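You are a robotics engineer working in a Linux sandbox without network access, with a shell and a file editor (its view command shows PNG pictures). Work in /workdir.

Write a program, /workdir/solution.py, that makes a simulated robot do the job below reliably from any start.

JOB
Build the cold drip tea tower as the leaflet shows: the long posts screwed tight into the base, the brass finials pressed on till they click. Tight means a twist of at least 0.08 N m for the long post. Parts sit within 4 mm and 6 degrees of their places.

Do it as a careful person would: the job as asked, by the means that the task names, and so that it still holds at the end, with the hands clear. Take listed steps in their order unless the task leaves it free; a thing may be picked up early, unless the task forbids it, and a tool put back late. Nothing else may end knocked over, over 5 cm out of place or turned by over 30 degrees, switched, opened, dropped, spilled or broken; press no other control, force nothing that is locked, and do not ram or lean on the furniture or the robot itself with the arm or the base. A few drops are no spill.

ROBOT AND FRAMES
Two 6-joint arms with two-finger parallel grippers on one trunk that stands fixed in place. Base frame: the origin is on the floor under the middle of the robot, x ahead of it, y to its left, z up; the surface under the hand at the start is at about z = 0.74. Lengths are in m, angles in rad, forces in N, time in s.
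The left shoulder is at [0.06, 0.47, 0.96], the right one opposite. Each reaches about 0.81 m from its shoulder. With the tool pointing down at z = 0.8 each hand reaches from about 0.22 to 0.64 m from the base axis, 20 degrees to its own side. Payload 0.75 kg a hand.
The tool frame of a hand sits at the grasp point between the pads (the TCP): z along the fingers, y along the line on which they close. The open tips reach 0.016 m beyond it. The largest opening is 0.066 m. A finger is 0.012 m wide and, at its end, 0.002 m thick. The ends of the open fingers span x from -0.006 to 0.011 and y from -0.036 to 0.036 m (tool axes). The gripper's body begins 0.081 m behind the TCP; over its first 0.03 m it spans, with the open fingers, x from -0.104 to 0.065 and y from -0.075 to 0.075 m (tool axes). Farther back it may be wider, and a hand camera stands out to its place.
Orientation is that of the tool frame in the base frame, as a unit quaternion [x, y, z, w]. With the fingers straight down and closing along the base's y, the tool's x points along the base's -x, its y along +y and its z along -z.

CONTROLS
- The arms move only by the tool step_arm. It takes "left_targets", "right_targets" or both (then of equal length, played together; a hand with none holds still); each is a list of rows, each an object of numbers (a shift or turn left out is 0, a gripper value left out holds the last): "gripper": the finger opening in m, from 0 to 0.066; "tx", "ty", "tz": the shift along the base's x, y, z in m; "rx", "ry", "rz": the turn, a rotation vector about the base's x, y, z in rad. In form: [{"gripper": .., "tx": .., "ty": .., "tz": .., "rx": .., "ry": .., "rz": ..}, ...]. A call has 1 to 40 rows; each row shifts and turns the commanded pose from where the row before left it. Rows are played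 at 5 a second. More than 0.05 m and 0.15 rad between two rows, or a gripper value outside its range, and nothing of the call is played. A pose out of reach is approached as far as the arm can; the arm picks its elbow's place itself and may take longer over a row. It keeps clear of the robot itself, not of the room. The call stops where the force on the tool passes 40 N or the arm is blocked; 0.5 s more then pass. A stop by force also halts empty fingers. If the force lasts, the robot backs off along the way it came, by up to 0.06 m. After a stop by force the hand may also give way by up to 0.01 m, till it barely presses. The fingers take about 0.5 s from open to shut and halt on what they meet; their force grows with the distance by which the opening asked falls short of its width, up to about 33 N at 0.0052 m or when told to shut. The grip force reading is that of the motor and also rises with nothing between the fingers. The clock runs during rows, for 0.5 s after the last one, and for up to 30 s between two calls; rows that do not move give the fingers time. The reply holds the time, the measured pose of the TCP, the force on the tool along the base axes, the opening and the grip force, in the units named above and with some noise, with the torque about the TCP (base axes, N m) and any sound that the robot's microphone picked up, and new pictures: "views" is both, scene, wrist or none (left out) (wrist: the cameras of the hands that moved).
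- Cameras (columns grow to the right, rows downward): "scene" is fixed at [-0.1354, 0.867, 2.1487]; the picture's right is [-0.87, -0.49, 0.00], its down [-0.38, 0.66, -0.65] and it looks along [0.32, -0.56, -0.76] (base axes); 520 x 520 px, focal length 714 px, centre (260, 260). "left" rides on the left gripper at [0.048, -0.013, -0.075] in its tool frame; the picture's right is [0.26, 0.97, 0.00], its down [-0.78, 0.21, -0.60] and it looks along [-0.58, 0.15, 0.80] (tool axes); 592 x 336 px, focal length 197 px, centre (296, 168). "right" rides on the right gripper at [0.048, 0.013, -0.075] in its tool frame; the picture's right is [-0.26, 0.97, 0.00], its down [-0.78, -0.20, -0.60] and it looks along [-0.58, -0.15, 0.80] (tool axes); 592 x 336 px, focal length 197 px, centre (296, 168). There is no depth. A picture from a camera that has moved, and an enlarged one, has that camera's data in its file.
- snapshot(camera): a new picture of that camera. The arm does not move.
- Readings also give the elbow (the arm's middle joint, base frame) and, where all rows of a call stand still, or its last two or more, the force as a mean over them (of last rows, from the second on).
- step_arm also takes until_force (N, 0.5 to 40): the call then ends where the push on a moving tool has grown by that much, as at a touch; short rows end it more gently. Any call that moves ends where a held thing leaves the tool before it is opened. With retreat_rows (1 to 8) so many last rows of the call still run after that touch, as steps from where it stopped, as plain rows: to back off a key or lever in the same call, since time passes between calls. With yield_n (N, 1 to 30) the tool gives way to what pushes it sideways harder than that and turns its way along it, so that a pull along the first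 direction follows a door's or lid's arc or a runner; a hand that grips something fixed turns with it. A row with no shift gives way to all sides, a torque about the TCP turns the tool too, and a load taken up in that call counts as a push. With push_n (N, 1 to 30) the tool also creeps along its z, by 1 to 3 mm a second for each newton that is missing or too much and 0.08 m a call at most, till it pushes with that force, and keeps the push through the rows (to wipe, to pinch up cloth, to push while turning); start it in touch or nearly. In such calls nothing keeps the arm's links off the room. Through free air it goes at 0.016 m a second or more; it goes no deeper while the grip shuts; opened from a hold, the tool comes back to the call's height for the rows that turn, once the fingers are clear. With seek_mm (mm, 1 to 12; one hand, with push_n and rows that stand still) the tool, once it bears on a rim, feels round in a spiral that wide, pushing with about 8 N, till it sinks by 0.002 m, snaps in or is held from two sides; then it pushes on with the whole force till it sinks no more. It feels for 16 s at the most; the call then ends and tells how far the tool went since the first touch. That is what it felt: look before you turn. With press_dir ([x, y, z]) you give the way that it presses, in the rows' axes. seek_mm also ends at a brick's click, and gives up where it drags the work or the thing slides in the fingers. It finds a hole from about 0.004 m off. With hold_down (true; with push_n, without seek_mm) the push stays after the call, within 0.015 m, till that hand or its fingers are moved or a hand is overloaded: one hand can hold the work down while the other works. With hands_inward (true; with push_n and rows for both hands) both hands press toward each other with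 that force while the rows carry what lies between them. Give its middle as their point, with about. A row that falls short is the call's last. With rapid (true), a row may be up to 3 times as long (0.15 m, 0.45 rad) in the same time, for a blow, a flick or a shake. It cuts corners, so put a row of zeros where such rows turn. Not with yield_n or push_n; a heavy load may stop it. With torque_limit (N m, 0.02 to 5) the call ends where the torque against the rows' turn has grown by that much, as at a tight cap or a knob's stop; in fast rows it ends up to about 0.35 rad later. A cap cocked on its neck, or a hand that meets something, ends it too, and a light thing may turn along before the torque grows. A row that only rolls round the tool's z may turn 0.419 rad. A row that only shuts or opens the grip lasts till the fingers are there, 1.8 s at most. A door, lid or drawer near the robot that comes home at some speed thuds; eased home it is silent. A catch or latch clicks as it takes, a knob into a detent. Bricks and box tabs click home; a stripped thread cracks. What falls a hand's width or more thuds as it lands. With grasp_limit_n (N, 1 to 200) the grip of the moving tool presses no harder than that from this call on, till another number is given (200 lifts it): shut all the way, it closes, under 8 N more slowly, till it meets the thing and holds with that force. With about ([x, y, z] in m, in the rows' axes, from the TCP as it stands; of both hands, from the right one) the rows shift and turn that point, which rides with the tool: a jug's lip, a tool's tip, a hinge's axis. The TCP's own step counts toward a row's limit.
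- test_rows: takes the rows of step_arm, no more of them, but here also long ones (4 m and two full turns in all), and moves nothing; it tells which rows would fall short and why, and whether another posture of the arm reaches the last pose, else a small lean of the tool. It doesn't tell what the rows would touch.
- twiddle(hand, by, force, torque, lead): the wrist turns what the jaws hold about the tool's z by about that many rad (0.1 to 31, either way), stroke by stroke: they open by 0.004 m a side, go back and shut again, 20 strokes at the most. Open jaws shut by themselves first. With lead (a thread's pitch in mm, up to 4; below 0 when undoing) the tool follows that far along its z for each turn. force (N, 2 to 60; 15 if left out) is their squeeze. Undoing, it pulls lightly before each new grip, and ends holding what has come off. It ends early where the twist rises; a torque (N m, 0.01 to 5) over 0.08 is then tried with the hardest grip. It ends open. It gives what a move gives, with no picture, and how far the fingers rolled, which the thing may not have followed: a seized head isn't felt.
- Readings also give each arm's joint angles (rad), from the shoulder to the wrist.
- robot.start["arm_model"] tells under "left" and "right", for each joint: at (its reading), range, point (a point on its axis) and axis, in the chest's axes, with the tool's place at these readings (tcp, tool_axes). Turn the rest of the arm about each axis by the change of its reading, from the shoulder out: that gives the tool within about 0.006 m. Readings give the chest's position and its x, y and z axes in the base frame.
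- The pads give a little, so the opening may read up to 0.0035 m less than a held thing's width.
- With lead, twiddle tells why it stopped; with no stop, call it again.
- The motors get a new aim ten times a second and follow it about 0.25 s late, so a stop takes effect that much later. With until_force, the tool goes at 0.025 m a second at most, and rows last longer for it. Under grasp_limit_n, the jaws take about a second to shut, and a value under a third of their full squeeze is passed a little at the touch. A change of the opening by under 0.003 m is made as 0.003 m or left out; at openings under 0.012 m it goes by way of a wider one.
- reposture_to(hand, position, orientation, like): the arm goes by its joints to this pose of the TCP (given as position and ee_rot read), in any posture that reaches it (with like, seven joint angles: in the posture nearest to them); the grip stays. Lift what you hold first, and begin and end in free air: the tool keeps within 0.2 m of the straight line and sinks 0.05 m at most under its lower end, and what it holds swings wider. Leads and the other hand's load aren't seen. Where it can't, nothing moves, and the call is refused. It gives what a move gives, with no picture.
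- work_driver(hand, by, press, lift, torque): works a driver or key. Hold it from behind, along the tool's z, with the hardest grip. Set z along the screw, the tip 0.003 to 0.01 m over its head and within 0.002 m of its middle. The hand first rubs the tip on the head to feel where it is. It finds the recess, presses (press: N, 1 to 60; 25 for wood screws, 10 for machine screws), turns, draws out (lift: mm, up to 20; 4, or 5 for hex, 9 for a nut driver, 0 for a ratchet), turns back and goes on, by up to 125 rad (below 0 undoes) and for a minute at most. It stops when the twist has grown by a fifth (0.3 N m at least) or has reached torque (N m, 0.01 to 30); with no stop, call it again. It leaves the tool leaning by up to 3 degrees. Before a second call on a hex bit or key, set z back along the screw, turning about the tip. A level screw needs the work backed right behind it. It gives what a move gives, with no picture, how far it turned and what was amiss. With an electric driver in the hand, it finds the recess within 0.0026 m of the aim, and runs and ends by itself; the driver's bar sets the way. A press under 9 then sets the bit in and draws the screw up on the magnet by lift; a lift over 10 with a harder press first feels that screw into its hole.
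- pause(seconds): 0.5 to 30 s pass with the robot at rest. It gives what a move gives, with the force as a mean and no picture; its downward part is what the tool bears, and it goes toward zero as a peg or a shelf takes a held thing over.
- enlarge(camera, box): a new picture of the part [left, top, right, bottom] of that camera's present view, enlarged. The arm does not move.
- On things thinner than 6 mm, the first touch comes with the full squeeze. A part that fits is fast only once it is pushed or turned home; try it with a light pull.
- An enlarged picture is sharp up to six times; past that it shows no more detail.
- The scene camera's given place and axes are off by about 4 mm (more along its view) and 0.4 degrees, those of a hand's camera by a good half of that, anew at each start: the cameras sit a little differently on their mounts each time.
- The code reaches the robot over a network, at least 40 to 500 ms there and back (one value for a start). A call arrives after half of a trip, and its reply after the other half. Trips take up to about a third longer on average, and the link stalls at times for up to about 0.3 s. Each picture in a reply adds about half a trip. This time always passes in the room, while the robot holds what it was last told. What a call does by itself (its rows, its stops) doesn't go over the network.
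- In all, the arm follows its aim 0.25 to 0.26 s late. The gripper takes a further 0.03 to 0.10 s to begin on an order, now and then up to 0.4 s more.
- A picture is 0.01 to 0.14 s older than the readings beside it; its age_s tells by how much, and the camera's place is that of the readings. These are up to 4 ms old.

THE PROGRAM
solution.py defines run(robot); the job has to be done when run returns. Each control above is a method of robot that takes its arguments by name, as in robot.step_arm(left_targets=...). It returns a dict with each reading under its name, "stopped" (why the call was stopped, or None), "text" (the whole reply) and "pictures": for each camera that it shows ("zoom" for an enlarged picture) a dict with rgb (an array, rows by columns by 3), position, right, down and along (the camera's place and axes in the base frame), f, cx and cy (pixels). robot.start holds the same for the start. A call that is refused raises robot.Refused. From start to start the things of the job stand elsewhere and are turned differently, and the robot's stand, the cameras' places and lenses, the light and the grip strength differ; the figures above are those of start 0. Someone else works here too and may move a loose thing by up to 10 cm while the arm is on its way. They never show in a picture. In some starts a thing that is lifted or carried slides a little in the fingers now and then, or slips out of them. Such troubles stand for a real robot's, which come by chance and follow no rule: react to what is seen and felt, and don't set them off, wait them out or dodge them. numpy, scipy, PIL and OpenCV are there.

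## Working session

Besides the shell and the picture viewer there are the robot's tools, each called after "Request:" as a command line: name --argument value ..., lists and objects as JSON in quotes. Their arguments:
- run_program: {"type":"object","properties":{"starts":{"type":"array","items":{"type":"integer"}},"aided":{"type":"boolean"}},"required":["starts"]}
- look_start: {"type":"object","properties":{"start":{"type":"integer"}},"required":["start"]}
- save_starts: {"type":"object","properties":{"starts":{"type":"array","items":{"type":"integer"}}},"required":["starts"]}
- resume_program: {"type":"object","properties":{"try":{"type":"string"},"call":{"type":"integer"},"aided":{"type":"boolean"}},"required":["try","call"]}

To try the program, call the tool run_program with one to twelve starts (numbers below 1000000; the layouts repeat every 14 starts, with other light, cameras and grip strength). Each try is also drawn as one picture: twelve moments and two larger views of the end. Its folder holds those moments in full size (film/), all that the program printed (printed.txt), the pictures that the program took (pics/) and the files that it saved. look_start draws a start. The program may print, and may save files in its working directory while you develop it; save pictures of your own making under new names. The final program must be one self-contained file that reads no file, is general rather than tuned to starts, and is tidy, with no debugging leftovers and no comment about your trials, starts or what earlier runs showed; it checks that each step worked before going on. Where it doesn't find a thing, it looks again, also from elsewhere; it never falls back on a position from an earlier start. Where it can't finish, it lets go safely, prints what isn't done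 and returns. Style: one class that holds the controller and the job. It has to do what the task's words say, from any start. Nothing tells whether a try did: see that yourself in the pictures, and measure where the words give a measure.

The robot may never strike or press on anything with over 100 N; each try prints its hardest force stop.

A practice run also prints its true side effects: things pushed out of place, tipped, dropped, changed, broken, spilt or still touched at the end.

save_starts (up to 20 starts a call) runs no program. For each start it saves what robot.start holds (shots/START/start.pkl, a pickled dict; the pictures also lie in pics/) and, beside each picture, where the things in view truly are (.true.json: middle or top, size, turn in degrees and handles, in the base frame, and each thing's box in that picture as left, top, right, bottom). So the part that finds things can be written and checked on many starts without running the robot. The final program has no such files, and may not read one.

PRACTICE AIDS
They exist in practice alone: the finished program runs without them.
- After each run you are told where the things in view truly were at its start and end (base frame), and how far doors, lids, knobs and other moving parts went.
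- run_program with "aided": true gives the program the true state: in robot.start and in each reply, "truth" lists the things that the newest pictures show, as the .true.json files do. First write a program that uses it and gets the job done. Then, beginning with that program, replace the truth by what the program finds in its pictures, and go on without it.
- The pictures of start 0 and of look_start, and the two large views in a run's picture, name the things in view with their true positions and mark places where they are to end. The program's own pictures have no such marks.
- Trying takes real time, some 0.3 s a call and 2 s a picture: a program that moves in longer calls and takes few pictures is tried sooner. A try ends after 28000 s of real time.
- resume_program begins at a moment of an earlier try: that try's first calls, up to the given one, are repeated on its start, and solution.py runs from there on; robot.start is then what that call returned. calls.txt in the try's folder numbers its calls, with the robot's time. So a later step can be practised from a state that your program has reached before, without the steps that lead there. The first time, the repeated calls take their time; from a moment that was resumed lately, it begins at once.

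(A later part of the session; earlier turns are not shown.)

```bash
cd /workdir; cat dev/p3_ctl.py dev/p4_plan.py
```

```text
class Setback(Exception):
    """A step did not work out."""


class TowerBuilder:
    """Controls both arms and builds the tower."""

    def __init__(self, robot):
        self.robot = robot
        self.now = robot.start
        chest = np.array(self.now["chest position"])
        self.arms = [make_arm(name, self.now["arm_model"][name], chest) for name in HANDS]
        self.left, self.right = self.arms
        self.clicks = 0
        self.take_in(self.now)
        for arm in self.arms:
            arm.command = arm.joints
            arm.lens = np.linalg.inv(forward(arm, arm.joints)[0]) @ picture_frame(self.now["pictures"][arm.name])
        self.optics = {name: make_view(picture, None) for name, picture in self.now["pictures"].items()}
        self.scene = Record(name="scene", frame=picture_frame(self.now["pictures"]["scene"]))
        self.parts = [new_part(kind) for kind, count in KIT.items() for _ in range(count)]
        self.base, self.fixtures = self.parts[0], []
        self.base.seated, self.home = True, None
        self.board, self.leaflet = np.array([.47, 0, TABLE + BOARD[2]]), .225
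        self.steps = [Record(kind=kind, height=height * MM, entry=entry * MM, offset=offset, part=None, turned=0, done=False)
                      for kind, height, entry, on_post in LEAFLET for offset in (HOLES if on_post else [np.zeros(3)])]
        self.chance = np.random.default_rng(0)

    # ------------------------------------------------------------ talking to the robot

    def call(self, control, **arguments):
        try:
            reply = getattr(self.robot, control)(**arguments)
        except self.robot.Refused as refusal:
            raise Setback(f"{control} was refused: {refusal}") from refusal
        self.clicks += any(sound in str(reply.get("heard")) for sound in ("snap", "click"))
        if "left_position" in reply:
            self.take_in(reply)
        return reply

    def take_in(self, reply):
        self.now = reply
        for arm in self.arms:
            arm.joints = joints_read(arm, reply)
            arm.width = reply[arm.name + "_width"]
            arm.force = np.array(reply[arm.name + "_contact_force"])
            arm.frame = true_frame(arm, arm.joints)
            if arm.held:
                arm.held.frame = arm.frame @ arm.hold

    def other(self, arm):
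        return self.right if arm is self.left else self.left

    # ------------------------------------------------------------ moving

    def send(self, arm, commands, opening=None, **options):
        """Plays joint commands, one a row; the opening is set in the first row."""
        frames = forward(arm, np.vstack([arm.command, commands]))[0]
        rows = []
        for start, goal in zip(frames, frames[1:]):
            twist = twist_between(start, goal)
            pieces = int(max(norm(twist[:3]) / .048, norm(twist[3:]) / .145)) + 1
            rows += [dict(zip(("tx", "ty", "tz", "rx", "ry", "rz"), (twist / pieces).tolist())) for _ in range(pieces)]
        if opening is not None:
            rows[0]["gripper"] = arm.opening = float(opening)
        arm.command = np.array(commands[-1])
        for k in range(0, len(rows), 40):
            reply = self.call("step_arm", **{arm.name + "_targets": rows[k:k + 40]}, **options)
            if reply["stopped"]:
                for each in self.arms:
                    each.command = each.joints
                raise Setback(f"the {arm.name} arm was {reply['stopped']}")

    def follow(self, arm, path, wait=0, learn=True, **options):
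        """Drives the joints along a path of readings, leading each by as much as its friction holds it back."""
        start = at = arm.joints
        command, way, commands = arm.command, np.zeros(6), []
        for q in path:
            moves = np.abs(q - at) > .001
            way, at = np.where(moves, np.sign(q - at), way), np.where(moves, q, at)
            command = np.where(way != 0, q - arm.sag + way * arm.play, command)
            commands.append(command)
        self.send(arm, [arm.command] * wait + commands + [command], **options)
        if learn:
            self.learn_sag(arm, way * (np.abs(arm.joints - start) > .003), .6)

    def learn_sag(self, arm, way, trust):
        """Updates the sag from where the joints have come to rest after sliding this way."""
        lag = arm.joints - arm.command
        arm.sag = np.where(way != 0, arm.sag + trust * (lag + way * arm.play - arm.sag), arm.sag)
        arm.sag = np.clip(arm.sag, lag - arm.play - .002, lag + arm.play + .002)

    def line(self, arm, start, goal, step=.02):
        """Joint readings, one a row, along the straight way between two frames."""
        twist = twist_between(start, goal)
        rows = int(max(norm(twist[:3]) / step, norm(twist[3:]) / (5 * step))) + 1
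        return inverse(arm, between(start, goal, np.arange(1, rows + 1) / rows))

    def glide(self, arm, goal, step=.01, **options):
        self.follow(arm, self.line(arm, arm.frame, goal, step), **options)

    def nudge(self, arm, point, shift, step=.004, learn=True, **options):
        """Shifts a point that rides with the tool. The command does not turn, so the arm moves at its finest."""
        start, aim = arm.joints, forward(arm, arm.command)[0]
        lag = start - arm.command
        low, high = np.minimum(arm.sag - arm.play, lag) - lag, np.maximum(arm.sag + arm.play, lag) - lag
        to_joints = np.linalg.inv(jacobian(arm, arm.command))[:, :3]
        to_point = jacobian(arm, start + misreading(arm, start), point - arm.errors[6:9])[:3]
        rows, move, moves = int(norm(shift) / step) + 1, np.zeros(3), []
        for k in range(1, rows + 1):
            for _ in range(80):
                slide = np.clip(0, to_joints @ move + low, to_joints @ move + high)
                move = move + .5 * (shift * k / rows - to_point @ slide)
            moves.append(move)
        self.send(arm, solve(arm, shifted(aim, np.array(moves + [move]))), **options)
        if learn:
            went = arm.joints - start
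            self.learn_sag(arm, np.sign(went) * (np.abs(went) > .002) * (went * slide > 0), .7)

    def settle(self, arm, goal, within, tries=2):
        """Nudges the tool till it is that near the goal."""
        for _ in range(tries):
            if norm(goal - place(arm.frame)) > within:
                self.nudge(arm, place(arm.frame), goal - place(arm.frame))

    def swing(self, arm, way, pace):
        """Moves the joints straight from waypoint to waypoint, starting and ending softly."""
        path = [arm.joints[None]]
        for q in way:
            start = path[-1][-1]
            rows = int(np.abs((q - start) * [1.5, 1.5, 1.5, 1, 1, .8]).max() / pace * 1.3) + 2
            t = np.arange(1, rows + 1)[:, None] / rows
            path.append(start + (t - .1 * np.sin(2 * np.pi * t)) * (q - start))
        self.follow(arm, np.vstack(path[1:]), learn=False)

    def resync(self, arm, goal):
        """Ends a move at these joints by an absolute command, if the robot takes it, since relative rows drift."""
        q = goal - SAG
        frame = forward(arm, q)[0]
        with suppress(Setback):
            self.call("reposture_to", hand=arm.name, position=place(frame).tolist(),
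                      orientation=Rotation.from_matrix(frame[:3, :3]).as_quat().tolist(),
                      like=np.insert(arm.sign * q, 2, 0).tolist())
            arm.command, arm.sag = q, SAG.copy()

    def grip(self, arm, opening, **options):
        self.send(arm, [arm.command], opening=opening, **options)

    # ------------------------------------------------------------ looking

    def camera_of(self, arm):
        return Record(name=arm.name, frame=camera_frame(arm, arm.joints), arm=arm, joints=arm.joints, doubt=.0015)

    def shoot(self, camera, centre=None, half=None):
        """A new picture, enlarged round the ball of that centre and half size if one is given."""
        whole = self.optics[camera.name]
        whole.camera = camera
        if centre is None:
            picture = self.call("snapshot", camera=camera.name)["pictures"][camera.name]
        else:
            uv, depth = project(whole, centre)
            extent = whole.size * np.clip(half * whole.f / max(depth, .01) / whole.size[1], 1 / 12, .5)
            uv = np.clip(uv, extent, whole.size - extent)
            picture = self.call("enlarge", camera=camera.name, box=np.r_[uv - extent, uv + extent].tolist())["pictures"]["zoom"]
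        view = make_view(picture, camera)
        self.mask_robot(view, centre)
        return view

    def mask_robot(self, view, subject=None):
        """Marks where the arms cover the picture; what lies behind the subject covers nothing of it."""
        eye = place(view.camera.frame)
        corners = np.vstack([lattice(1, 1, 1, 1)[:13], lattice(1, 1, 1, 1)[14:]])
        for arm in self.arms:
            centres, radii = arm_balls(arm, arm.joints, arm.width)
            if arm.name == view.camera.name:
                for sign in (1, -1):
                    hide(view, apply(arm.frame, finger_corners(arm.width, sign)))
                continue
            for centre, radius in zip(centres, radii):
                if subject is None or norm(centre - eye) - radius < norm(subject - eye) + .02:
                    hide(view, centre + (radius + .002) * unit(corners))

    def carried(self, part):
        return any(part is arm.held for arm in self.arms)
    # ------------------------------------------------------------ keeping clear

    def room_gaps(self, centres, radii, spare=()):
        """Distance from each ball to the table, leaflet, next workplace, platform and all things but those spared."""
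        x, y, z = np.moveaxis(centres - self.board, -1, 0)
        off_board = (np.abs(x) > BOARD[0] + radii) | (np.abs(y) > BOARD[1] + radii)
        gaps = np.min([z + BOARD[2] * off_board + .002, self.leaflet + .25 * np.clip(z, 0, .5) - x,
                       np.max([.66 - np.abs(y), z - .17, .28 - centres[..., 0]], 0)], 0) - radii
        gaps = np.minimum(gaps, np.maximum(centres[..., 0] - PLATFORM[0], centres[..., 2] - PLATFORM[1]) - radii)
        for part in self.parts + self.fixtures:
            if part.frame is not None and not self.carried(part) and not any(part is other for other in spare):
                gaps = np.minimum(gaps, gap_to(part, centres, radii))
        return gaps

    def bulk(self, arm, q):
        """Balls that fill the arm and what it carries."""
        centres, radii = arm_balls(arm, q, arm.width)
        if arm.held:
            balls = arm.held.drawing.balls
            centres = np.concatenate([centres, apply(true_frame(arm, q) @ arm.hold, balls[:, :3])], -2)
            radii = np.r_[radii, balls[:, 3]]
        return centres, radii

    def arm_gaps(self, arm, centres, radii, joints=None):
        """Distance from each set of balls to the other arm, as it stands or at those joints."""
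        other = self.other(arm)
        there, sizes = (balls[EDGE_BALLS:] for balls in self.bulk(other, other.joints if joints is None else joints))
        gaps = [(cdist(one[EDGE_BALLS:], there) - sizes - radii[EDGE_BALLS:, None]).min() for one in centres]
        return np.array(gaps) - .015

    def clearance(self, arm, q):
        centres, radii = self.bulk(arm, q)
        return np.minimum(self.room_gaps(centres, radii).min(-1), self.arm_gaps(arm, centres, radii))

    def passable(self, arm, starts, goals, ends):
        """Which straight joint moves keep clear? Near the ends (joints, clearance) less room is asked."""
        starts, goals = np.broadcast_arrays(starts, goals)
        counts = (np.abs((goals - starts) * REACHES).sum(-1) / .025).astype(int) + 2
        q = np.concatenate([np.linspace(a, b, n) for a, b, n in zip(starts, goals, counts)])
        frames = true_frame(arm, q)
        wanted = np.min([gap - .002 + .25 * np.maximum(norm((q - end) * REACHES) - .02, 0) for end, gap in ends] + [np.full(len(q), .022)], 0)
        fine = in_batches(lambda some: self.clearance(arm, some), q) > wanted
        if arm.held and arm.held.kind in GLASSWARE:
            fine &= (frames @ arm.hold)[:, 2, 2] > np.cos(lean(arm.held.frame) + .25)
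        return np.logical_and.reduceat(fine, np.cumsum(counts) - counts)

    def detours(self, arm, goal, scatter):
        """Free joint angles scattered round the way to the goal, many of them behind and above its ends."""
        count, chance = 150, self.chance
        along, spread = np.clip(chance.uniform(-.4, 1.4, count), 0, 1), scatter * chance.uniform(.2, 1.3, (count, 1))
        vias = between(true_frame(arm, arm.joints), true_frame(arm, goal), along)
        vias = backed(vias, spread * chance.uniform(0, 2, (count, 1)))
        shifts = spread * (chance.normal(0, 1, (count, 3)) * [1, 1, 0] + chance.uniform(0, 4, (count, 1)) * UP)
        vias = inverse(arm, pose(place(vias) + shifts, about(2, chance.normal(0, 8 * spread[:, 0])) @ vias[:, :3, :3]))
        if not arm.held:
            vias[::3] = arm.joints + along[::3, None] * (goal - arm.joints)
            vias[::3, 1:] += np.minimum(spread[::3] / .08, 1) * (PARKED - vias[::3])[:, 1:]
        vias = vias[margin(arm, vias) > 0]
        return vias[self.clearance(arm, vias) > .023][:40]

    def route(self, arm, goal):
        """Waypoints of a free way to these joints, or None. Ways are grown from both ends till two of them join."""
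        ends = [(q, self.clearance(arm, q[None])[0]) for q in (arm.joints, goal)]
        if self.passable(arm, arm.joints[None], goal[None], ends)[0]:
            return [goal]
        trees = [[q[None]] for q, _ in ends]
        for scatter in (.04, .08, .025, .12, .05, .16, .08, .03, .12):
            vias, known = self.detours(arm, goal, scatter), [len(ways) for ways in trees]
            for ways in trees if len(vias) else []:
                tips = np.array([way[-1] for way in ways])
                nearest = cdist(vias * REACHES, tips * REACHES).argmin(1)
                free = self.passable(arm, tips[nearest], vias, ends)
                ways += [np.vstack([ways[k], via]) for k, via in zip(nearest[free], vias[free])]
            tips = [np.array([way[-1] for way in ways]) for ways in trees]
            lengths = [np.array([norm(np.diff(way, axis=0) * REACHES).sum() for way in ways]) for ways in trees]
            costs = lengths[0][:, None] + lengths[1] + 1.5 * cdist(tips[0] * REACHES, tips[1] * REACHES)
            costs[:known[0], :known[1]] = np.inf
            for batch in np.array_split(np.argsort(costs, None)[:60], min(costs.size, 5)):
                out, back = np.unravel_index(batch, costs.shape)
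                for k in np.nonzero(self.passable(arm, tips[0][out], tips[1][back], ends))[0]:
                    return self.straighten(arm, np.vstack([trees[0][out[k]], trees[1][back[k]][::-1]]), ends)
        return None

    def straighten(self, arm, way, ends):
        """Those waypoints after the first that can't be left out."""
        if len(way) < 3:
            return list(way[1:])
        skip = np.nonzero(np.r_[True, self.passable(arm, way[0], way[2:], ends)])[0][-1] + 1
        return [way[skip]] + self.straighten(arm, way[skip:], ends)

    def travel(self, arm, goal, may_displace=True):
        """Moves the arm through free air to these joints; the other arm makes way if it has to."""
        other = self.other(arm)
        may_displace = may_displace and not other.held
        crowded = may_displace and self.arm_gaps(arm, *self.bulk(arm, goal[None]))[0] < .02
        way = None if crowded else self.route(arm, goal)
        if way is None and may_displace:
            self.park(other)
            way = self.route(arm, goal)
        if way is None:
            arm.mishaps.append(goal)
            raise Setback(f"the {arm.name} arm finds no free way")
        self.move(arm, way)

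    def move(self, arm, way):
        self.swing(arm, way, .09 if arm.held else .14)
        self.resync(arm, way[-1])

    def park(self, arm, posture=PARKED):
        goal = posture * [arm.side, 1, 1, 1, 1, 1]
        if np.abs(arm.joints - goal).max() > .1:
            self.travel(arm, goal, may_displace=False)

    def viewpoints(self, arm, points, distance, elevation, azimuth, reserved, room):
        """Joints from which the hand's camera sees the points, near that distance, elevation and (either) azimuth.

        They keep clear of the other arm at its present and its reserved joints.
        """
        count, target, other = 2500, np.mean(points, 0), self.other(arm)
        home = np.arctan2(*(arm.shoulder - target)[1::-1])
        turned, raised = home + self.chance.uniform(-1.7, 1.7, count), self.chance.uniform(.05, 1.55, count)
        far = distance * np.exp(self.chance.uniform(-.15, .7, count))
        axes = tool_axes(turned + np.pi, np.pi / 2 - raised, self.chance.normal(0, 1, count))
        axes = axes @ turn(self.chance.normal([.08 * arm.side, .3, 0], .1, (count, 3)))
        eyes = target + far[:, None] * (np.cos(raised)[:, None] * heading(turned) + np.sin(raised)[:, None] * UP)
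        q = np.vstack([arm.joints, inverse(arm, pose(eyes - axes @ place(arm.lens), axes))])
        cameras = true_frame(arm, q) @ arm.lens
        eyes = place(cameras)
        away = unit(eyes - target)
        cost = 2 * np.abs(np.log(norm(eyes - target) / distance)) + 1.5 * np.abs(np.arcsin(away[:, 2]) - elevation)
        cost += .6 * norm((q - arm.joints) * REACHES) - .6 * (np.arange(len(q)) == 0)
        if azimuth is not None:
            cost += 1.5 * np.abs(np.sin(np.arctan2(away[:, 1], away[:, 0]) - azimuth))
        keep = np.nonzero((margin(arm, q) > 0) & in_window(cameras, target, 1))[0]
        keep = keep[np.argsort(cost[keep])[:500]]
        keep = keep[self.clearance(arm, q[keep]) > room]
        for joints in reserved:
            keep = keep[self.arm_gaps(arm, *self.bulk(arm, q[keep]), joints) > .02]
        centres, radii = arm_balls(other, reserved[0] if len(reserved) else other.joints, other.width)
        for point in points:
            hidden = blocked(eyes[keep], point, centres, radii + .003) | ~in_window(cameras[keep], point, 1.7)
            for part in self.parts:
                if part.frame is not None and not self.carried(part) and gap_to(part, point[None], 0.0)[0] > .001:
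                    hidden |= behind(eyes[keep], np.tile(point, (len(keep), 1)), part)
            cost[keep] += 6 * hidden / len(points)
        return q[keep[np.argsort(cost[keep])[:4]]]

    def look_from(self, arm, points, distance, elevation, azimuth=None, reserved=(), room=.025):
        """Brings the hand's camera to a viewpoint. Tells whether it got to one."""
        for q in self.viewpoints(arm, np.atleast_2d(points), distance, elevation, azimuth, reserved, room):
            way = [] if (q == arm.joints).all() else self.route(arm, q)
            if way is not None:
                if way:
                    self.move(arm, way)
                if arm.opening < OPEN:
                    self.grip(arm, OPEN)
                return True
        return False
```

```bash
cd /workdir; cat dev/p1_shapes.py dev/p5_grasp.py; cat dev/repro.py; cat dev/t_r4.py
```

```text
# ---------------------------------------------------------------- drawings of the parts

BOARD = MM * np.array([185, 410, 10])
FIELD = BOARD[:2] + .07
GRID = .004
TABLE = .74
RAISED = {"shelf": .012, "long post": .007}
FALLEN = {"globe": 1.15}
GLASSWARE = ("flask", "glass", "globe")
# The share of its outline that has to show for an opaque part, and for glassware, to count as found.
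FOUND = (.6, .45)
KIT = {"base": 1, "shelf": 2, "short post": 3, "long post": 3, "glass": 1, "globe": 1, "flask": 1, "lid": 1, "finial": 3}
OUTLINE, FACE, FOOT = range(3)
DARK, LIGHT = 1, -1
HOLES = 66 * MM * heading(np.arange(3) * 2 * np.pi / 3)


def rim(r, z, side=1, cap=1, mode=OUTLINE, shade=0, centre=(0, 0, 0)):
    """Samples of a circular edge between a wall (side 1 outer, -1 inner) and a flat face (cap 1 up, -1 down).

    It counts where it is an OUTLINE, wherever the flat FACE shows, or as the FOOT of a wall.
    shade tells if the material is DARK or LIGHT against what lies beyond the edge.
    """
    n = int(np.clip(2 * r, 14, 100))
    out = heading(np.arange(n) * 2 * np.pi / n)
    return np.c_[centre + MM * (r * out + z * UP), out, np.tile([side, cap, mode, shade], (n, 1))]


def wall(r0, z0, r1, z1, shade=0):
    """Samples of the outline of a cylinder or cone: radius, height, slope and shade."""
    n = int(np.clip(np.hypot(r1 - r0, z1 - z0) / 2, 2, 50))
    t = (np.arange(n) + .5) / n
    return np.c_[MM * (r0 + t * (r1 - r0)), MM * (z0 + t * (z1 - z0)), np.tile([(r1 - r0) / (z1 - z0), shade], (n, 1))]


def filling(solids):
    """Balls (x, y, z, radius) that line the solids."""
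    balls = []
    for outer, bottom, top, *_ in solids:
        size = min(outer, 12, max((top - bottom) / 2, 8))
        for z in np.linspace(min(bottom + size, (bottom + top) / 2), max(top - size, (bottom + top) / 2), int((top - bottom) / 18) + 1):
            for r in np.arange(outer - size, max(outer - 60, -1), -24):
                n = int(r / 3.5) + 1
                balls += [(*(r * out[:2]), z, size) for out in heading(np.arange(n) * 2 * np.pi / n)]
    return MM * np.array(balls)


def drawing(rims, walls, opaque, clear=()):
    """The opaque and the clear solids are tubes: outer radius, bottom, top and inner radius."""
    solids = [(*solid, 0)[:4] for solid in (*opaque, *clear)]
    return Record(rims=np.vstack(rims + [np.zeros((0, 10))]), walls=np.vstack(walls + [np.zeros((0, 4))]),
                  solids=MM * np.array(solids), opaque=len(opaque), balls=filling(solids),
                  height=MM * max(s[2] for s in solids), radius=MM * max(s[0] for s in solids))


def post_drawing(foot, shoulder, top, rims=(), walls=(), solids=()):
    return drawing([rim(9.4, shoulder), rim(9.4, foot, cap=-1), rim(3.4, top), *rims],
                   [wall(9.4, foot + 2, 9.4, shoulder - 1), wall(4.9, shoulder + 2, 4.9, top - 4), *walls],
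                   [(9.4, foot, shoulder), (4.9, shoulder, top - 3), (3.4, shoulder, top), *solids])


def dark_lip(outer, inner, z):
    return [rim(outer, z, mode=FACE, shade=DARK), rim(inner, z, side=-1, mode=FACE, shade=DARK)]


DRAWINGS = {
    "base": drawing([rim(82, 17.5, shade=DARK), rim(46, 22, mode=FACE, shade=LIGHT), rim(42, 22, side=-1, mode=FACE, shade=LIGHT)]
                    + [rim(4.35, 18, side=-1, mode=FACE, shade=LIGHT, centre=c) for c in HOLES],
                    [], [(82, 0, 18), (46, 18, 22, 42)]),
    "shelf": drawing([rim(82, 10, shade=DARK), rim(82, 0, cap=-1, shade=DARK), rim(28.2, 10, side=-1, shade=DARK)]
                     + [rim(5.5, 10, side=-1, mode=FACE, centre=c) for c in HOLES], [], [(82, 0, 10, 28.2)]),
    "long post": post_drawing(9, 134, 158, walls=[wall(3.9, 1.5, 3.9, 8)], solids=[(3.9, 0, 9)]),
    "short post": post_drawing(0, 85, 105, [rim(9.4, 15, mode=FOOT)]),
    "flask": drawing(dark_lip(24, 21.2, 90), [], [],
                     [(40, 0, 30), (34, 30, 42), (28, 42, 54), (23, 54, 62), (21, 62, 78), (24, 78, 90)]),
    "globe": drawing(dark_lip(24, 21.2, 126) + [rim(34, 40, mode=FACE), rim(34, 36, cap=-1), rim(25.5, 26.5, cap=-1)],
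                     [wall(2, 1, 4.5, 7)],
                     [(2.5, 0, 4), (5, 4, 27), (25.5, 27, 36), (33.5, 36, 44), (38, 44, 51), (43, 51, 58), (46, 58, 84),
                      (39, 84, 94), (29, 94, 104), (24, 104, 126, 21.2)]),
    "glass": drawing([rim(32.5, 34), rim(32.5, 30, cap=-1), rim(23.8, 44, shade=DARK), rim(24, 1.5, cap=-1, shade=DARK)]
                     + dark_lip(27, 24.5, 72), [wall(24, 3, 24, 43, shade=DARK)], [(24, 2, 44), (32.5, 30, 34, 27)], [(27, 0, 72)]),
    "lid": drawing([rim(26, 13, shade=DARK), rim(26, 8, cap=-1), rim(20.4, 0, cap=-1), rim(7.8, 31, mode=FACE)],
                   [wall(8.4, 14, 9.9, 27)], [(20.4, 0, 8), (26, 8, 13), (8.3, 13, 22), (9.4, 22, 29), (7.8, 29, 31)]),
    "finial": drawing([rim(10.5, 0, cap=-1), rim(6.7, 0, side=-1, cap=-1, mode=FACE), rim(10.5, 22.5)],
                      [wall(10.5, 1, 10.5, 12), wall(10.7, 13.8, 12, 17.3), wall(12, 17.7, 10.6, 22), wall(10, 22.9, 6, 25)],
                      [(10.5, 0, 22.5), (11.4, 16, 19.5), (7.5, 22, 24.4), (3, 24, 26)]),
    "rack": drawing([], [], [(21, 0, 15)]),
    "rail": drawing([], [], [(8, 0, 110)]),
    "peg": drawing([], [], [(6, 0, 16)]),
    "cup": drawing([rim(37, 37), rim(29, 37, side=-1, mode=FACE), rim(37, 0, cap=-1)], [wall(37, 2, 37, 35)], [(37, 0, 37, 29)]),
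}
# What bears a part of the kit and stays on the board when that is taken.
BEARERS = {"shelf": [("rail", pose(MM * np.array([-55, y, 6]), about(1, np.pi / 2))) for y in (-39, 39)],
           "short post": [("peg", pose(np.zeros(3)))]}


def new_part(kind, frame=None):
    return Record(kind=kind, drawing=DRAWINGS[kind], frame=frame, lost=frame is None, seated=False, seen=0, match=0.0,
                  safe_at=np.zeros(3), bearers=BEARERS.get(kind, []))


def resting(size, spots, tilt=0.0, azimuth=0.0):
    """The frames of a part whose middle is over the spots as it rests there, tilted toward that azimuth."""
    axes = about(2, azimuth) @ about(1, tilt)
    radius, low, high = size.solids.T[:3]
    depth = np.max(radius * np.sin(tilt) - (np.array([low, high]) - size.height / 2) * np.cos(tilt))
    return pose(spots + depth * UP - size.height / 2 * axes[..., 2], axes)


def handling(heights, width, spare, squeeze, rise, depth=6, offset=0, skew=0, lip=-np.inf):
    """The ways to hold a part: tool frames in its frame, by way and azimuth, and how much each way is disliked.

    It is gripped at one of the heights, where it is that wide, and comes in from rise above its seat.
    depth moves the grip toward the fingertips and offset off the axis; skew centres a tilted finger in a hole.
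    Clear glass shows only to a camera that is above its lip.
    """
    ways = [(height, tilt, roll, side) for height in heights for tilt in TILTS
            for roll in (0, np.pi) for side in {offset, -offset}]
    height, tilt, roll, side = np.array(ways).T[:, :, None]
    axes = tool_axes(AZIMUTHS, tilt, roll)
    pad = np.stack([3.5 + skew * tilt * np.cos(roll), side, np.full_like(side, depth)], -1)
    tools = pose(MM * (height[..., None] * UP - (axes @ pad[..., None])[..., 0]), axes)
    blind = np.clip((lip + 20 - apply(tools, LENS[None])[..., 0, 2] / MM) / 5, 0, 6)
    return Record(tools=tools, width=MM * width, opening=min(MM * (width + spare), OPEN), squeeze=squeeze, rise=MM * rise,
                  dislike=1.5 * (roll > 0) + .025 * np.abs(height - heights[0]) + 2 * np.maximum(tilt - .8, 0) + blind)


HANDLING = {
    "long post": handling((68, 85, 105), 18.8, 16, 200, 35),
    "short post": handling((55, 70), 18.8, 16, 200, 40),
    "shelf": handling((5, 11), 55, 12, 200, 50, depth=8, offset=53.5, skew=8),
    "flask": handling((76, 82, 88), 44, 16, 20, 170, depth=8, lip=90),
    "glass": handling((55, 62), 54, 12, 20, 60, depth=3),
    "globe": handling((117,), 48, 18, 25, 60, lip=126),
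    "finial": handling((16, 7), 23, 14, 200, 35, depth=10),
    "lid": handling((25.5,), 19, 16, 15, 35, depth=10),
}

# The leaflet's steps: the part, the height of its seat over the board, how deep it enters and if it goes on a post.
LEAFLET = [("long post", 14, 4, True), ("flask", 18, 4, False), ("shelf", 143, 24, False), ("glass", 123, 30, False),
           ("short post", 153, 14, True), ("shelf", 238, 20, False), ("finial", 248, 10, True),
           ("globe", 212, 10, False), ("lid", 330, 8, False)]
THREAD = Record(length=5 * MM, angle=23.5, caught=2.5)



    # ------------------------------------------------------------ choosing a grasp

    def site_costs(self, arm, part, frame, rise, back=APPROACH, beside=None):
        """How awkward it is to hold the part at that frame in each way, to come and go, and to raise it.

        beside gives the joints of the other arm, if that has to stay near.
        """
        how, stand_in = HANDLING[part.kind], Record(drawing=part.drawing, frame=frame)
        tools = frame @ how.tools.reshape(-1, 4, 4)
        stations = [(backed(tools, k * back), how.opening) for k in ((0, .4, 1) if back else (0,))]
        stations += [(shifted(tools, up * UP), how.width) for up in np.arange(rise, 0, -.045)]
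        q = inverse(arm, np.array([frames for frames, _ in stations]))
        room = margin(arm, q).min(0)
        costs = np.where(room > 0, .08 / (np.maximum(room, 0) + .04), np.inf)
        costs += sum(2 * np.exp(-(norm(q[0] - joints) / .6) ** 2) for joints in arm.mishaps)

        def gaps_at(joints, opening):
            centres, radii = arm_balls(arm, joints, opening)
            gaps = self.room_gaps(centres, radii, [part])
            if opening == how.opening:
                gaps = np.minimum(gaps, gap_to(stand_in, centres, radii))
            gap = np.minimum(2 * gaps[:, :FINGER_BALLS].min(1), gaps[:, FINGER_BALLS:].min(1))
            return gap if beside is None else np.minimum(gap, self.arm_gaps(arm, centres, radii, beside) - .005)

        for k, (_, opening) in enumerate(stations):
            alive = np.isfinite(costs)
            gap = in_batches(lambda some: gaps_at(some, opening), q[k, alive])
            costs[alive] += np.where(gap > .003, np.maximum(.015 / np.maximum(gap, .003) - 1, 0) / (1 + k), np.inf)
        return costs.reshape(how.tools.shape[:2])

    def site(self, part, frame, rise):
        """Costs and wrist angles by arm, way, turn of the part that makes no difference to it, and remaining azimuth."""
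        how, period = HANDLING[part.kind], len(AZIMUTHS) // 3 if part.kind == "shelf" else 1
        costs = np.array([self.site_costs(arm, part, frame, rise) + how.dislike / 2 for arm in self.arms])
        costs = costs.reshape(2, -1, len(AZIMUTHS) // period, period)
        wrists = np.array([inverse(arm, frame @ how.tools)[..., [3, 5]] for arm in self.arms], np.float32)
        return Record(frame=frame, costs=costs, wrists=wrists.reshape(*costs.shape, 2), period=period)

    def leg(self, part, start, end):
        """The easiest grasp that takes the part from one site to another without wringing the wrist."""
        rough = start.costs.min(2) + end.costs.min(2)
        hand, way, phase = np.unravel_index(np.argsort(rough, None)[:20], rough.shape)
        wring = np.abs(start.wrists[hand, way, :, phase][:, :, None] - end.wrists[hand, way, :, phase][:, None]).max(-1)
        costs = start.costs[hand, way, :, phase][:, :, None] + end.costs[hand, way, :, phase][:, None]
        costs += .05 * wring + (2 if part.kind in GLASSWARE else .3) * np.maximum(wring - 1.6, 0)
        best, first, last = np.unravel_index(costs.argmin(), costs.shape)
        return Record(arm=self.arms[hand[best]], part=part, cost=costs.min(), origin=start.frame, goal=end.frame, final=True,
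                      tool=HANDLING[part.kind].tools[way[best], first * start.period + phase[best]],
                      choice=(hand[best], way[best], first, phase[best]),
                      spin=pose(np.zeros(3), about(2, AZIMUTHS[(last - first) * start.period])))

    def respin(self, grasp, step):
        """Chooses anew how the held part is to be turned in its seat."""
        site, (hand, way, first, phase) = self.site(grasp.part, self.seat_of(step), HANDLING[step.kind].rise), grasp.choice
        costs = site.costs[hand, way, :, phase] + .5 * np.abs(site.wrists[hand, way, :, phase] - grasp.arm.joints[[3, 5]]).max(-1)
        if np.isfinite(costs.min()):
            grasp.spin = pose(np.zeros(3), about(2, AZIMUTHS[(costs.argmin() - first) * site.period]))

    def free_spots(self, part, count):
        """Places on the board with room round them, within easy reach of the arms."""
        spots = self.board + lattice(.02, BOARD[0] - .045, BOARD[1] - .045, 0)
        room = np.min([norm((spots - middle(other))[:, :2]) - footprint(other) - .03 * other.seated
                       for other in self.around(part)], 0) - part.drawing.radius
        reaches = np.array([norm((spots - arm.shoulder)[:, :2]) for arm in self.arms])
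        merit = np.minimum(room, .06) - .3 * np.maximum(reaches.min(0) - .5, 0) - .3 * np.maximum(reaches.max(0) - .62, 0)
        chosen = []
        for k in np.argsort(-merit):
            if room[k] > .02 and len(chosen) < count and all(norm(spots[k] - spot) > .05 for spot in chosen):
                chosen.append(spots[k])
        return chosen

    def stopovers(self, part):
        """Sites where the part can be set down to be gripped anew."""
        spots = self.free_spots(part, 10)
        frames = [pose(spot) for spot in spots if part.kind not in ("long post", "shelf", "globe")]
        if part.kind == "globe":
            frames = [shifted(cup.frame, .001 * UP) for cup in self.fixtures if cup.kind == "cup"]
        elif lean(part.frame) > 1:
            frames += [frame for spot in spots[:3] for frame in resting(part.drawing, spot, np.pi / 2, AZIMUTHS[::3])]
        return [self.site(part, frame, LIFT) for frame in frames]

    def relays(self, part, start, end, stops):
        """The first legs of ways that lead over one or two of the stops; each costs as much as its whole way."""
        onward = np.array([self.leg(part, stop, end).cost for stop in stops])
        grasps = [self.leg(part, start, stop) for stop in stops]
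        for grasp, stop, direct in zip(grasps, stops, onward):
            further = min(self.leg(part, stop, other).cost + rest for other, rest in zip(stops, onward))
            grasp.cost, grasp.final = grasp.cost + STOPOVER + min(direct, STOPOVER + further), False
        return grasps

    def choose_grasp(self, part, step):
        """The first leg of the easiest way of the part to the step's seat."""
        start, end = self.site(part, part.frame, LIFT), self.site(part, self.seat_of(step), HANDLING[part.kind].rise)
        grasps = [self.leg(part, start, end)]
        if grasps[0].cost > 2 * STOPOVER and np.isfinite(start.costs).any():
            grasps += self.relays(part, start, end, self.stopovers(part))
        return min(grasps, key=lambda grasp: grasp.cost)

    def choose_rescue(self, part):
        """The grasp that moves the part away if the growing tower would shut it in, or None."""
        step = [step for step in self.steps if step.kind == part.kind][-1]
        start, fixtures = self.site(part, part.frame, LIFT), self.fixtures
        ghost = Record(**{**vars(self.base), "drawing": drawing([], [], [(82, 0, step.height / MM)])})
        self.fixtures = fixtures + [ghost]
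        shut_in = self.site(part, part.frame, LIFT).costs.min() > start.costs.min() + STOPOVER
        stops = self.stopovers(part) if shut_in else []
        self.fixtures = fixtures
        if stops:
            end = self.site(part, self.seat_of(step), HANDLING[part.kind].rise)
            grasp = min(self.relays(part, start, end, stops), key=lambda grasp: grasp.cost)
            return grasp if np.isfinite(grasp.cost) else None
        return None

    def choose_bearing(self, arm, post):
        """The tool frame in which the shut fingers best bear on the base, well away from the post, and its cost."""
        spots = apply(self.base.frame, np.vstack([r * heading(AZIMUTHS[::2]) + .018 * UP for r in (.012, .028, .06, .072)]))
        axes = tool_axes(AZIMUTHS[:, None], TILTS[TILTS < 1][::2]).reshape(-1, 3, 3)
        tools = pose(spots[:, None] - axes @ FINGERTIP, axes).reshape(-1, 4, 4)
        busy = place(post.frame) + .05 * unit(self.other(arm).shoulder - place(post.frame))

        def joints(some):
            return inverse(arm, np.array([some, backed(some, APPROACH)]))

        def costs_of(some):
            centres, radii = arm_balls(arm, joints(some), 0)
            gaps = self.room_gaps(centres, radii, [self.base])
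            gaps[..., FINGER_BALLS:] = np.minimum(gaps, gap_to(self.base, centres, radii))[..., FINGER_BALLS:]
            apart = (norm((centres[0] - busy)[..., :2]) - radii).min(-1)
            return .02 / np.clip(gaps.min((0, 2)), .001, .02) + .2 / np.maximum(apart, .01)

        room = margin(arm, joints(tools)).min(0)
        tools, room = tools[room > 0], room[room > 0]
        costs = .04 / (room + .04) + in_batches(costs_of, tools) + tools[:, 2, 2]
        costs += 20 * norm((apply(tools, FINGERTIP[None])[:, 0] - place(self.base.frame))[:, :2])
        return tools[costs.argmin()], costs.min()

    def choose_turning(self, part):
        """The hand and the way to hold the standing post that make for long, easy strokes, while the other holds the base."""
        how, frame, choices = HANDLING[part.kind], pose(place(part.frame)), []
        for arm in self.arms:
            bearing, effort = self.choose_bearing(self.other(arm), part)
            beside = inverse(self.other(arm), bearing)
            costs = worst = self.site_costs(arm, part, frame, 0, 0, beside) + how.dislike
            entries = self.site_costs(arm, part, frame, 0, APPROACH, beside)
            for steps in range(1, 19):
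                worst = np.maximum(worst, np.roll(costs, -steps, 1))
                easiest = np.min([np.roll(entries, -k, 1) for k in range(steps + 1)], 0)
                total = worst + .3 * easiest + 40 / steps + .5 * effort
                way, low = np.unravel_index(total.argmin(), total.shape)
                entry = np.roll(entries[way], -low)[:steps + 1].argmin()
                choices.append(Record(cost=total.min(), arm=arm, part=part, tool=how.tools[way, low], bearing=bearing,
                                      entry=AZIMUTHS[entry], sweep=AZIMUTHS[steps]))
        return min(choices, key=lambda choice: choice.cost)
import subprocess,pickle,json,os,glob,sys
subprocess.run('cd /workdir/dev; cat p0_math.py p1_shapes.py p2_vision.py p3_ctl.py p[4-8]_*.py dbg.py > /tmp/build_%d.py'%os.getpid(),shell=True,check=True)
exec(compile(open('/tmp/build_%d.py'%os.getpid()).read(),'/tmp/build_%d.py'%os.getpid(),'exec'))
def L(*a): print(*a)
def state(run,ck,call=None):
    """world of checkpoint ck, arms as after that call"""
    run='/workdir/runs/'+run; C=pickle.load(open(run+'/calls.pkl','rb')); call=call or ck
    while 'left_position' not in C[call-1][2]: call-=1
    b=Dev.resume(Record(start=C[call-1][2]),run+'/ck_%d.pkl'%ck); b.C=C; return b
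from PIL import Image
def picture(run,call):
    f=pickle.load(open('/workdir/looks/%s/files.pkl'%run,'rb'))[call]; d=json.load(open(f)); d['rgb']=np.array(Image.open(f[:-4]+'png').convert('RGB')); return d
def at(b,call):
    while 'left_position' not in b.C[call-1][2]: call-=1
    b.take_in(b.C[call-1][2])
def view_at(b,run,call):
    at(b,call); name=b.C[call-1][1]['camera']; v=make_view(picture(run,call),b.scene if name=='scene' else b.camera_of(b.left if name=='left' else b.right)); b.mask_robot(v); return v
def overview_at(b,run,call):
    at(b,call); T=[[picture(run,call+2*i+j) for j in (0,1)] for i in (0,1)]
    v=make_view({**T[0][0],'rgb':np.vstack([np.hstack([t['rgb'] for t in r]) for r in T])},b.scene); b.mask_robot(v); return v
def index_pictures(run):
    R='/workdir/runs/'+run
    fs=sorted([f for f in glob.glob(R+'/pics/*.png') if not os.path.basename(f).startswith('000')],key=lambda f:int(os.path.basename(f).split('_')[0]))
    C=pickle.load(open(R+'/calls.pkl','rb')); calls=[i+1 for i,c in enumerate(C) if 'camera' in c[1]]; assert len(calls)==len(fs)
    m={k:v[:-3]+'json' for k,v in zip(calls,fs)}; os.makedirs('/workdir/looks/'+run,exist_ok=True); pickle.dump(m,open('/workdir/looks/%s/files.pkl'%run,'wb')); return m
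def last_ck(run,call): return max(k for k in (int(f.split('_')[-1][:-4]) for f in glob.glob('/workdir/runs/%s/ck_*.pkl'%run)) if k<=call)
exec(open('/workdir/dev/repro.py').read())
for s in (65,69):
    run='029_start%d'%s; b=Dev(Record(start=pickle.load(open('/workdir/shots/%d/start.pkl'%s,'rb')))); b.C=pickle.load(open('/workdir/runs/'+run+'/calls.pkl','rb'))
    V=[overview_at(b,run,7)]
    for p in b.candidates('base',V,b.whereabouts('base'),0,4):
        f=place(p.frame)*1e3; m=b.settle_on(V,p,[p.frame]); print(s,f,place(p.frame)*1e3,'yaw %.2f'%yaw(p.frame),p.seen,'%.2f'%m)
        e=outline(V[0],p); uv=project(V[0],e.points)[0]
        if m>.3:
            gap,found=find_edges(V[0],uv,e,np.full(len(uv),2.)); r=norm((e.points-place(p.frame))[:,:2])*1e3
            for lo,hi in ((80,84),(45,47),(41,43),(60,72)):
                k=(r>lo)&(r<hi); print('    r',lo,k.sum(),'found',found[k].sum(),'near',(found&(abs(gap)<.8))[k].sum())
            u=uv.mean(0).astype(int); im=overlay(V[0],[p])[u[1]-90:u[1]+90,u[0]-110:u[0]+110]; Image.fromarray(im).resize((880,720),Image.NEAREST).save('/tmp/b%d_%.0f.png'%(s,m*100))
```

```bash
cd /workdir; cat dev/p0_math.py
```

```text
"""Builds the cold drip tea tower with two soft arms, guided by model-based vision.

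The parts are bodies of revolution of known size. Their outlines are fitted to the
pictures, which gives the places of the parts and calibrates the cameras and the arms.
Lengths are in m, angles in rad and forces in N; the drawings of the parts are in mm.
"""
from contextlib import suppress
from types import SimpleNamespace as Record

import cv2
import numpy as np
from scipy.optimize import linear_sum_assignment
from scipy.spatial.distance import cdist
from scipy.spatial.transform import Rotation

MM = 1e-3
UP = np.array([0.0, 0.0, 1.0])
HANDS = ("left", "right")
JOINTS = [0, 1, 3, 4, 5, 6]
OPEN = 0.066
PLATFORM = (.20, .845)
FINGERTIP = np.array([.011, 0, .016])
LENS = np.array([.048, 0, -.075])
APPROACH = .05
LIFT = .045
STOPOVER = 3
SQUARE = .02
IN_HAND = (.0015, .0005, .0015, .012, .03, .012)
AZIMUTHS = np.arange(36) * np.pi / 18
TILTS = np.r_[0:1:.08, 1.05:2.5:.12]
SAG = np.array([0, .022, .010, 0, .004, 0])
PARKED = np.array([.2, -.75, 2.0, 0, 1.5, 0])
ASIDE = np.array([1.5, -.75, 2.0, 0, 1.5, 0])
# Stations of the calibration tour: reach, height and turn of the arm off the base, and the hand's tilt, swing and roll.
TOUR = [(.53, 1.03, 0, .7, 0, 2.3), (.42, 1.03, .1, .15, 0, 0), (.53, 1.03, .25, .7, .2, -2.3), (.5, 1.0, -.1, .5, .6, .8),
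        (.5, 1.0, -.1, .5, -.6, -.8), (.45, 1.0, 0, .45, 0, 0), (.5, 1.05, .55, .7, 0, 2.3), (.33, 1.05, .55, .15, 0, 0)]
REACHES = np.array([.6, .6, .45, .15, .22, .1])
# An arm's errors: joint zeros (6), place of the shoulder (3), camera mount (6), give of three joints under load.
ARM_DOUBT = np.diag([.02, .02, .02, .04, .04, .05, *[.008] * 3, *[.0025] * 3, *[.005] * 3, .002, .003, .006])
STIFFNESS = np.array([43, 265, 227, 10.4, 37, 10.4])


# ---------------------------------------------------------------- geometry

def unit(v):
    return v / np.maximum(np.linalg.norm(v, axis=-1, keepdims=True), 1e-12)


def norm(v):
    return np.linalg.norm(v, axis=-1)


def in_batches(function, items, size=400):
    return np.concatenate([function(items[k:k + size]) for k in range(0, max(len(items), 1), size)], -1)


def wrap(angle):
    return (angle + np.pi) % (2 * np.pi) - np.pi


def turn(vector):
    return Rotation.from_rotvec(vector).as_matrix()


def turn_of(matrix):
    return Rotation.from_matrix(matrix).as_rotvec()


def about(axis, angle):
    """Rotation matrices about the x (0), y (1) or z (2) axis."""
    angle = np.asarray(angle, float)
    i, j = (axis + 1) % 3, (axis + 2) % 3
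    m = np.zeros(angle.shape + (3, 3))
    m[..., axis, axis] = 1
    m[..., i, i] = m[..., j, j] = np.cos(angle)
    m[..., j, i] = np.sin(angle)
    m[..., i, j] = -np.sin(angle)
    return m


def heading(angle):
    return about(2, angle)[..., 0]


def pose(position, rotation=np.eye(3)):
    position = np.asarray(position, float)
    m = np.zeros(np.broadcast_shapes(position.shape[:-1], rotation.shape[:-2]) + (4, 4))
    m[..., :3, :3], m[..., :3, 3], m[..., 3, 3] = rotation, position, 1
    return m


def place(frame):
    return frame[..., :3, 3]


def apply(frame, points):
    return points @ np.swapaxes(frame[..., :3, :3], -1, -2) + frame[..., None, :3, 3]


def shifted(frame, shift):
    return pose(place(frame) + shift, frame[..., :3, :3])


def nudged(frame, twist):
    """The frame shifted and turned about its own origin, along the base's axes."""
    return pose(place(frame) + twist[:3], turn(twist[3:]) @ frame[:3, :3])


def twist_between(start, goal):
    return np.r_[place(goal) - place(start), turn_of(goal[:3, :3] @ start[:3, :3].T)]


def between(start, goal, fractions):
    twist = np.outer(fractions, twist_between(start, goal))
    return pose(place(start) + twist[:, :3], turn(twist[:, 3:]) @ start[:3, :3])


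def lean(frame):
    return np.arccos(np.clip(frame[2, 2], -1, 1))


def yaw(frame):
    return np.arctan2(frame[1, 0], frame[0, 0])


def tool_axes(azimuth, tilt, roll=0.0):
    """Fingers leaning from straight down by tilt toward azimuth, rolled about themselves."""
    return about(2, azimuth) @ about(1, np.pi - np.asarray(tilt)) @ about(2, roll)


def backed(frames, distance):
    return shifted(frames, -distance * frames[..., :3, 2])


def motion(things, frame, *sigmas):
    """A way in which things may be off: as one with the frame, by so much along and about its axes."""
    axes = frame[:3, :3]
    return [(thing, np.block([[axes, np.cross(axes.T, place(thing.frame) - place(frame)).T], [0 * axes, axes]]) * sigmas)
            for thing in things]


def remember(things):
    return [(thing, dict(vars(thing))) for thing in things]


def recall(memory):
    for thing, state in memory:
        vars(thing).update(state)


def wobble(thing, shift, angle):
    return motion([thing], thing.frame, *[shift] * 3, *[angle] * 3)


def slide(things, frame, shift, angle, rise=.0001, tilt=.001):
    """The motion of things that rest on the table."""
    return motion(things, pose(place(frame)), shift, shift, rise, tilt, tilt, angle)


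# ---------------------------------------------------------------- arm kinematics

def make_arm(name, model, chest):
    """Link sizes and limits from the robot's model, with both arms in one sign convention."""
    points, axes = np.array(model["point"]) + chest, np.array(model["axis"])
    tcp = np.array(model["tcp"]) + chest
    sign = np.ones(6)
    sign[[0, 3, 5]] = np.sign([axes[0, 2], axes[4] @ (points[5] - points[3]), axes[6] @ (tcp - points[5])])
    at = sign * np.array(model["at"])[JOINTS]
    return Record(
        name=name, sign=sign, shoulder=points[1], side=np.sign(points[1, 1]),
        upper=(points[3] - points[1]) @ about(2, at[0]) @ about(1, at[1]) * [1, 0, 1],
        fore=norm(points[5] - points[3]), hand=norm(tcp - points[5]),
        limits=np.sort(sign[:, None] * np.array(model["range"])[JOINTS]),
        errors=np.zeros(len(ARM_DOUBT)), doubt=ARM_DOUBT, bias=np.zeros(3),
        # A joint rests at its command plus its sag, short of that by the play in which friction holds it.
        sag=SAG.copy(), play=np.array([.006, .014, .009, .003, .003, .005]),
        joints=at, command=at, opening=OPEN, width=OPEN, held=None, hold=None, grasp=None, lens=None, mishaps=[])


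def forward(arm, q):
    """Tool frame, joint axes and a point on each axis at the joint angles q."""
    q = np.moveaxis(np.asarray(q), -1, 0)
    waist = about(2, q[0])
    elbow = arm.shoulder + waist @ about(1, q[1]) @ arm.upper
    fore = waist @ about(1, q[1] + q[2]) @ about(2, q[3])
    wrist = elbow + arm.fore * fore[..., 2]
    tool = fore @ about(1, q[4]) @ about(2, q[5])
    shoulder = np.broadcast_to(arm.shoulder, elbow.shape)
    axes = np.stack([waist[..., 2], waist[..., 1], waist[..., 1], fore[..., 2], fore[..., 1], tool[..., 2]], -2)
    points = np.stack([shoulder, shoulder, elbow, wrist, wrist, wrist], -2)
    return pose(wrist + arm.hand * tool[..., 2], tool), axes, points


def jacobian(arm, q, point=None):
    frame, axes, points = forward(arm, q)
    point = place(frame) if point is None else point
    return np.vstack([np.cross(axes, point - points).T, axes.T])


def gravity_load(arm, q):
    """Rough torques that the arm's weight puts on the shoulder, the elbow and the wrist."""
    frame, axes, points = forward(arm, q)
    elbow, wrist = points[..., 2, :], points[..., 3, :]
    masses = [(8, .25 * arm.shoulder + .75 * elbow), (7, .4 * elbow + .6 * wrist), (7, .55 * wrist + .45 * place(frame))]
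    return np.stack([sum(-w * np.cross(axes[..., j, :], c - points[..., j, :])[..., 2] for w, c in masses[k:])
                     for k, j in enumerate((1, 2, 4))], -1)


def misreading(arm, q):
    """By how much the true joint angles exceed their readings."""
    error = np.broadcast_to(arm.errors[:6], np.shape(q)).copy()
    error[..., [1, 2, 4]] += arm.errors[15:] * gravity_load(arm, q)
    return error


def true_frame(arm, q):
    return shifted(forward(arm, q + misreading(arm, q))[0], arm.errors[6:9])


def solve(arm, frames):
    """The joint angles for these tool frames, with the elbow up and the wrist bent down."""
    to_wrist = place(frames) - arm.hand * frames[..., :3, 2] - arm.shoulder
    reach, upper = norm(to_wrist), norm(arm.upper)
    crook = np.arctan2(arm.upper[0], arm.upper[2])
    bend = np.arccos(np.clip((reach ** 2 - upper ** 2 - arm.fore ** 2) / (2 * upper * arm.fore), -1, 1))
    waist = np.arctan2(to_wrist[..., 1], to_wrist[..., 0])
    lift = np.arccos(to_wrist[..., 2] / reach) - np.arctan2(arm.fore * np.sin(bend), upper + arm.fore * np.cos(bend))
    m = np.swapaxes(about(2, waist) @ about(1, lift + bend), -1, -2) @ frames[..., :3, :3]
    return np.stack([waist, lift - crook, bend + crook, np.arctan2(m[..., 1, 2], m[..., 0, 2]),
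                     np.arccos(np.clip(m[..., 2, 2], -1, 1)), np.arctan2(m[..., 2, 1], -m[..., 2, 0])], -1)


def inverse(arm, frames):
    """The joint readings that truly put the tool at these frames."""
    q = solve(arm, shifted(frames, -arm.errors[6:9]))
    return q - misreading(arm, q)


def margin(arm, q):
    """How far the joints keep from their limits, from full stretch and from the straight wrist."""
    low, high = arm.limits[:, 0] + .15, arm.limits[:, 1] - .15
    low[2:5], high[1:4] = (.5, -2.0, .17), (high[1] + .1, 2.4, 2.0)
    return np.minimum(q - low, high - q).min(-1)


def joints_read(arm, reply):
    """The joint readings, sharpened by the finer readings of the tool and the elbow."""
    q = arm.sign * np.array(reply[arm.name + "_joint angles"])[JOINTS]
    frame, _, points = forward(arm, q)
    read = pose(reply[arm.name + "_position"], Rotation.from_quat(reply[arm.name + "_ee_rot"]).as_matrix())
    slopes = np.vstack([jacobian(arm, q), jacobian(arm, q, points[2])[:3] * [1, 1, 0, 0, 0, 0], np.eye(6)])
    gaps = np.r_[twist_between(frame, read), reply[arm.name + "_elbow"] - points[2], np.zeros(6)]
    weights = 1 / np.repeat([.00015, .0007, .00015, .0009], [3, 3, 3, 6])
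    return q + np.linalg.lstsq(slopes * weights[:, None], gaps * weights, rcond=None)[0]


def camera_frame(arm, q):
    return true_frame(arm, q) @ nudged(arm.lens, arm.errors[9:15])


def camera_slopes(arm, q):
    """How the hand camera's frame moves with each of the arm's errors."""
    true_q = q + misreading(arm, q)
    tool = forward(arm, true_q)[0]
    joints = jacobian(arm, true_q, place(tool @ arm.lens))
    return np.hstack([joints, np.eye(6, 3), np.kron(np.eye(2), tool[:3, :3]),
                      joints[:, [1, 2, 4]] * gravity_load(arm, q)])
```

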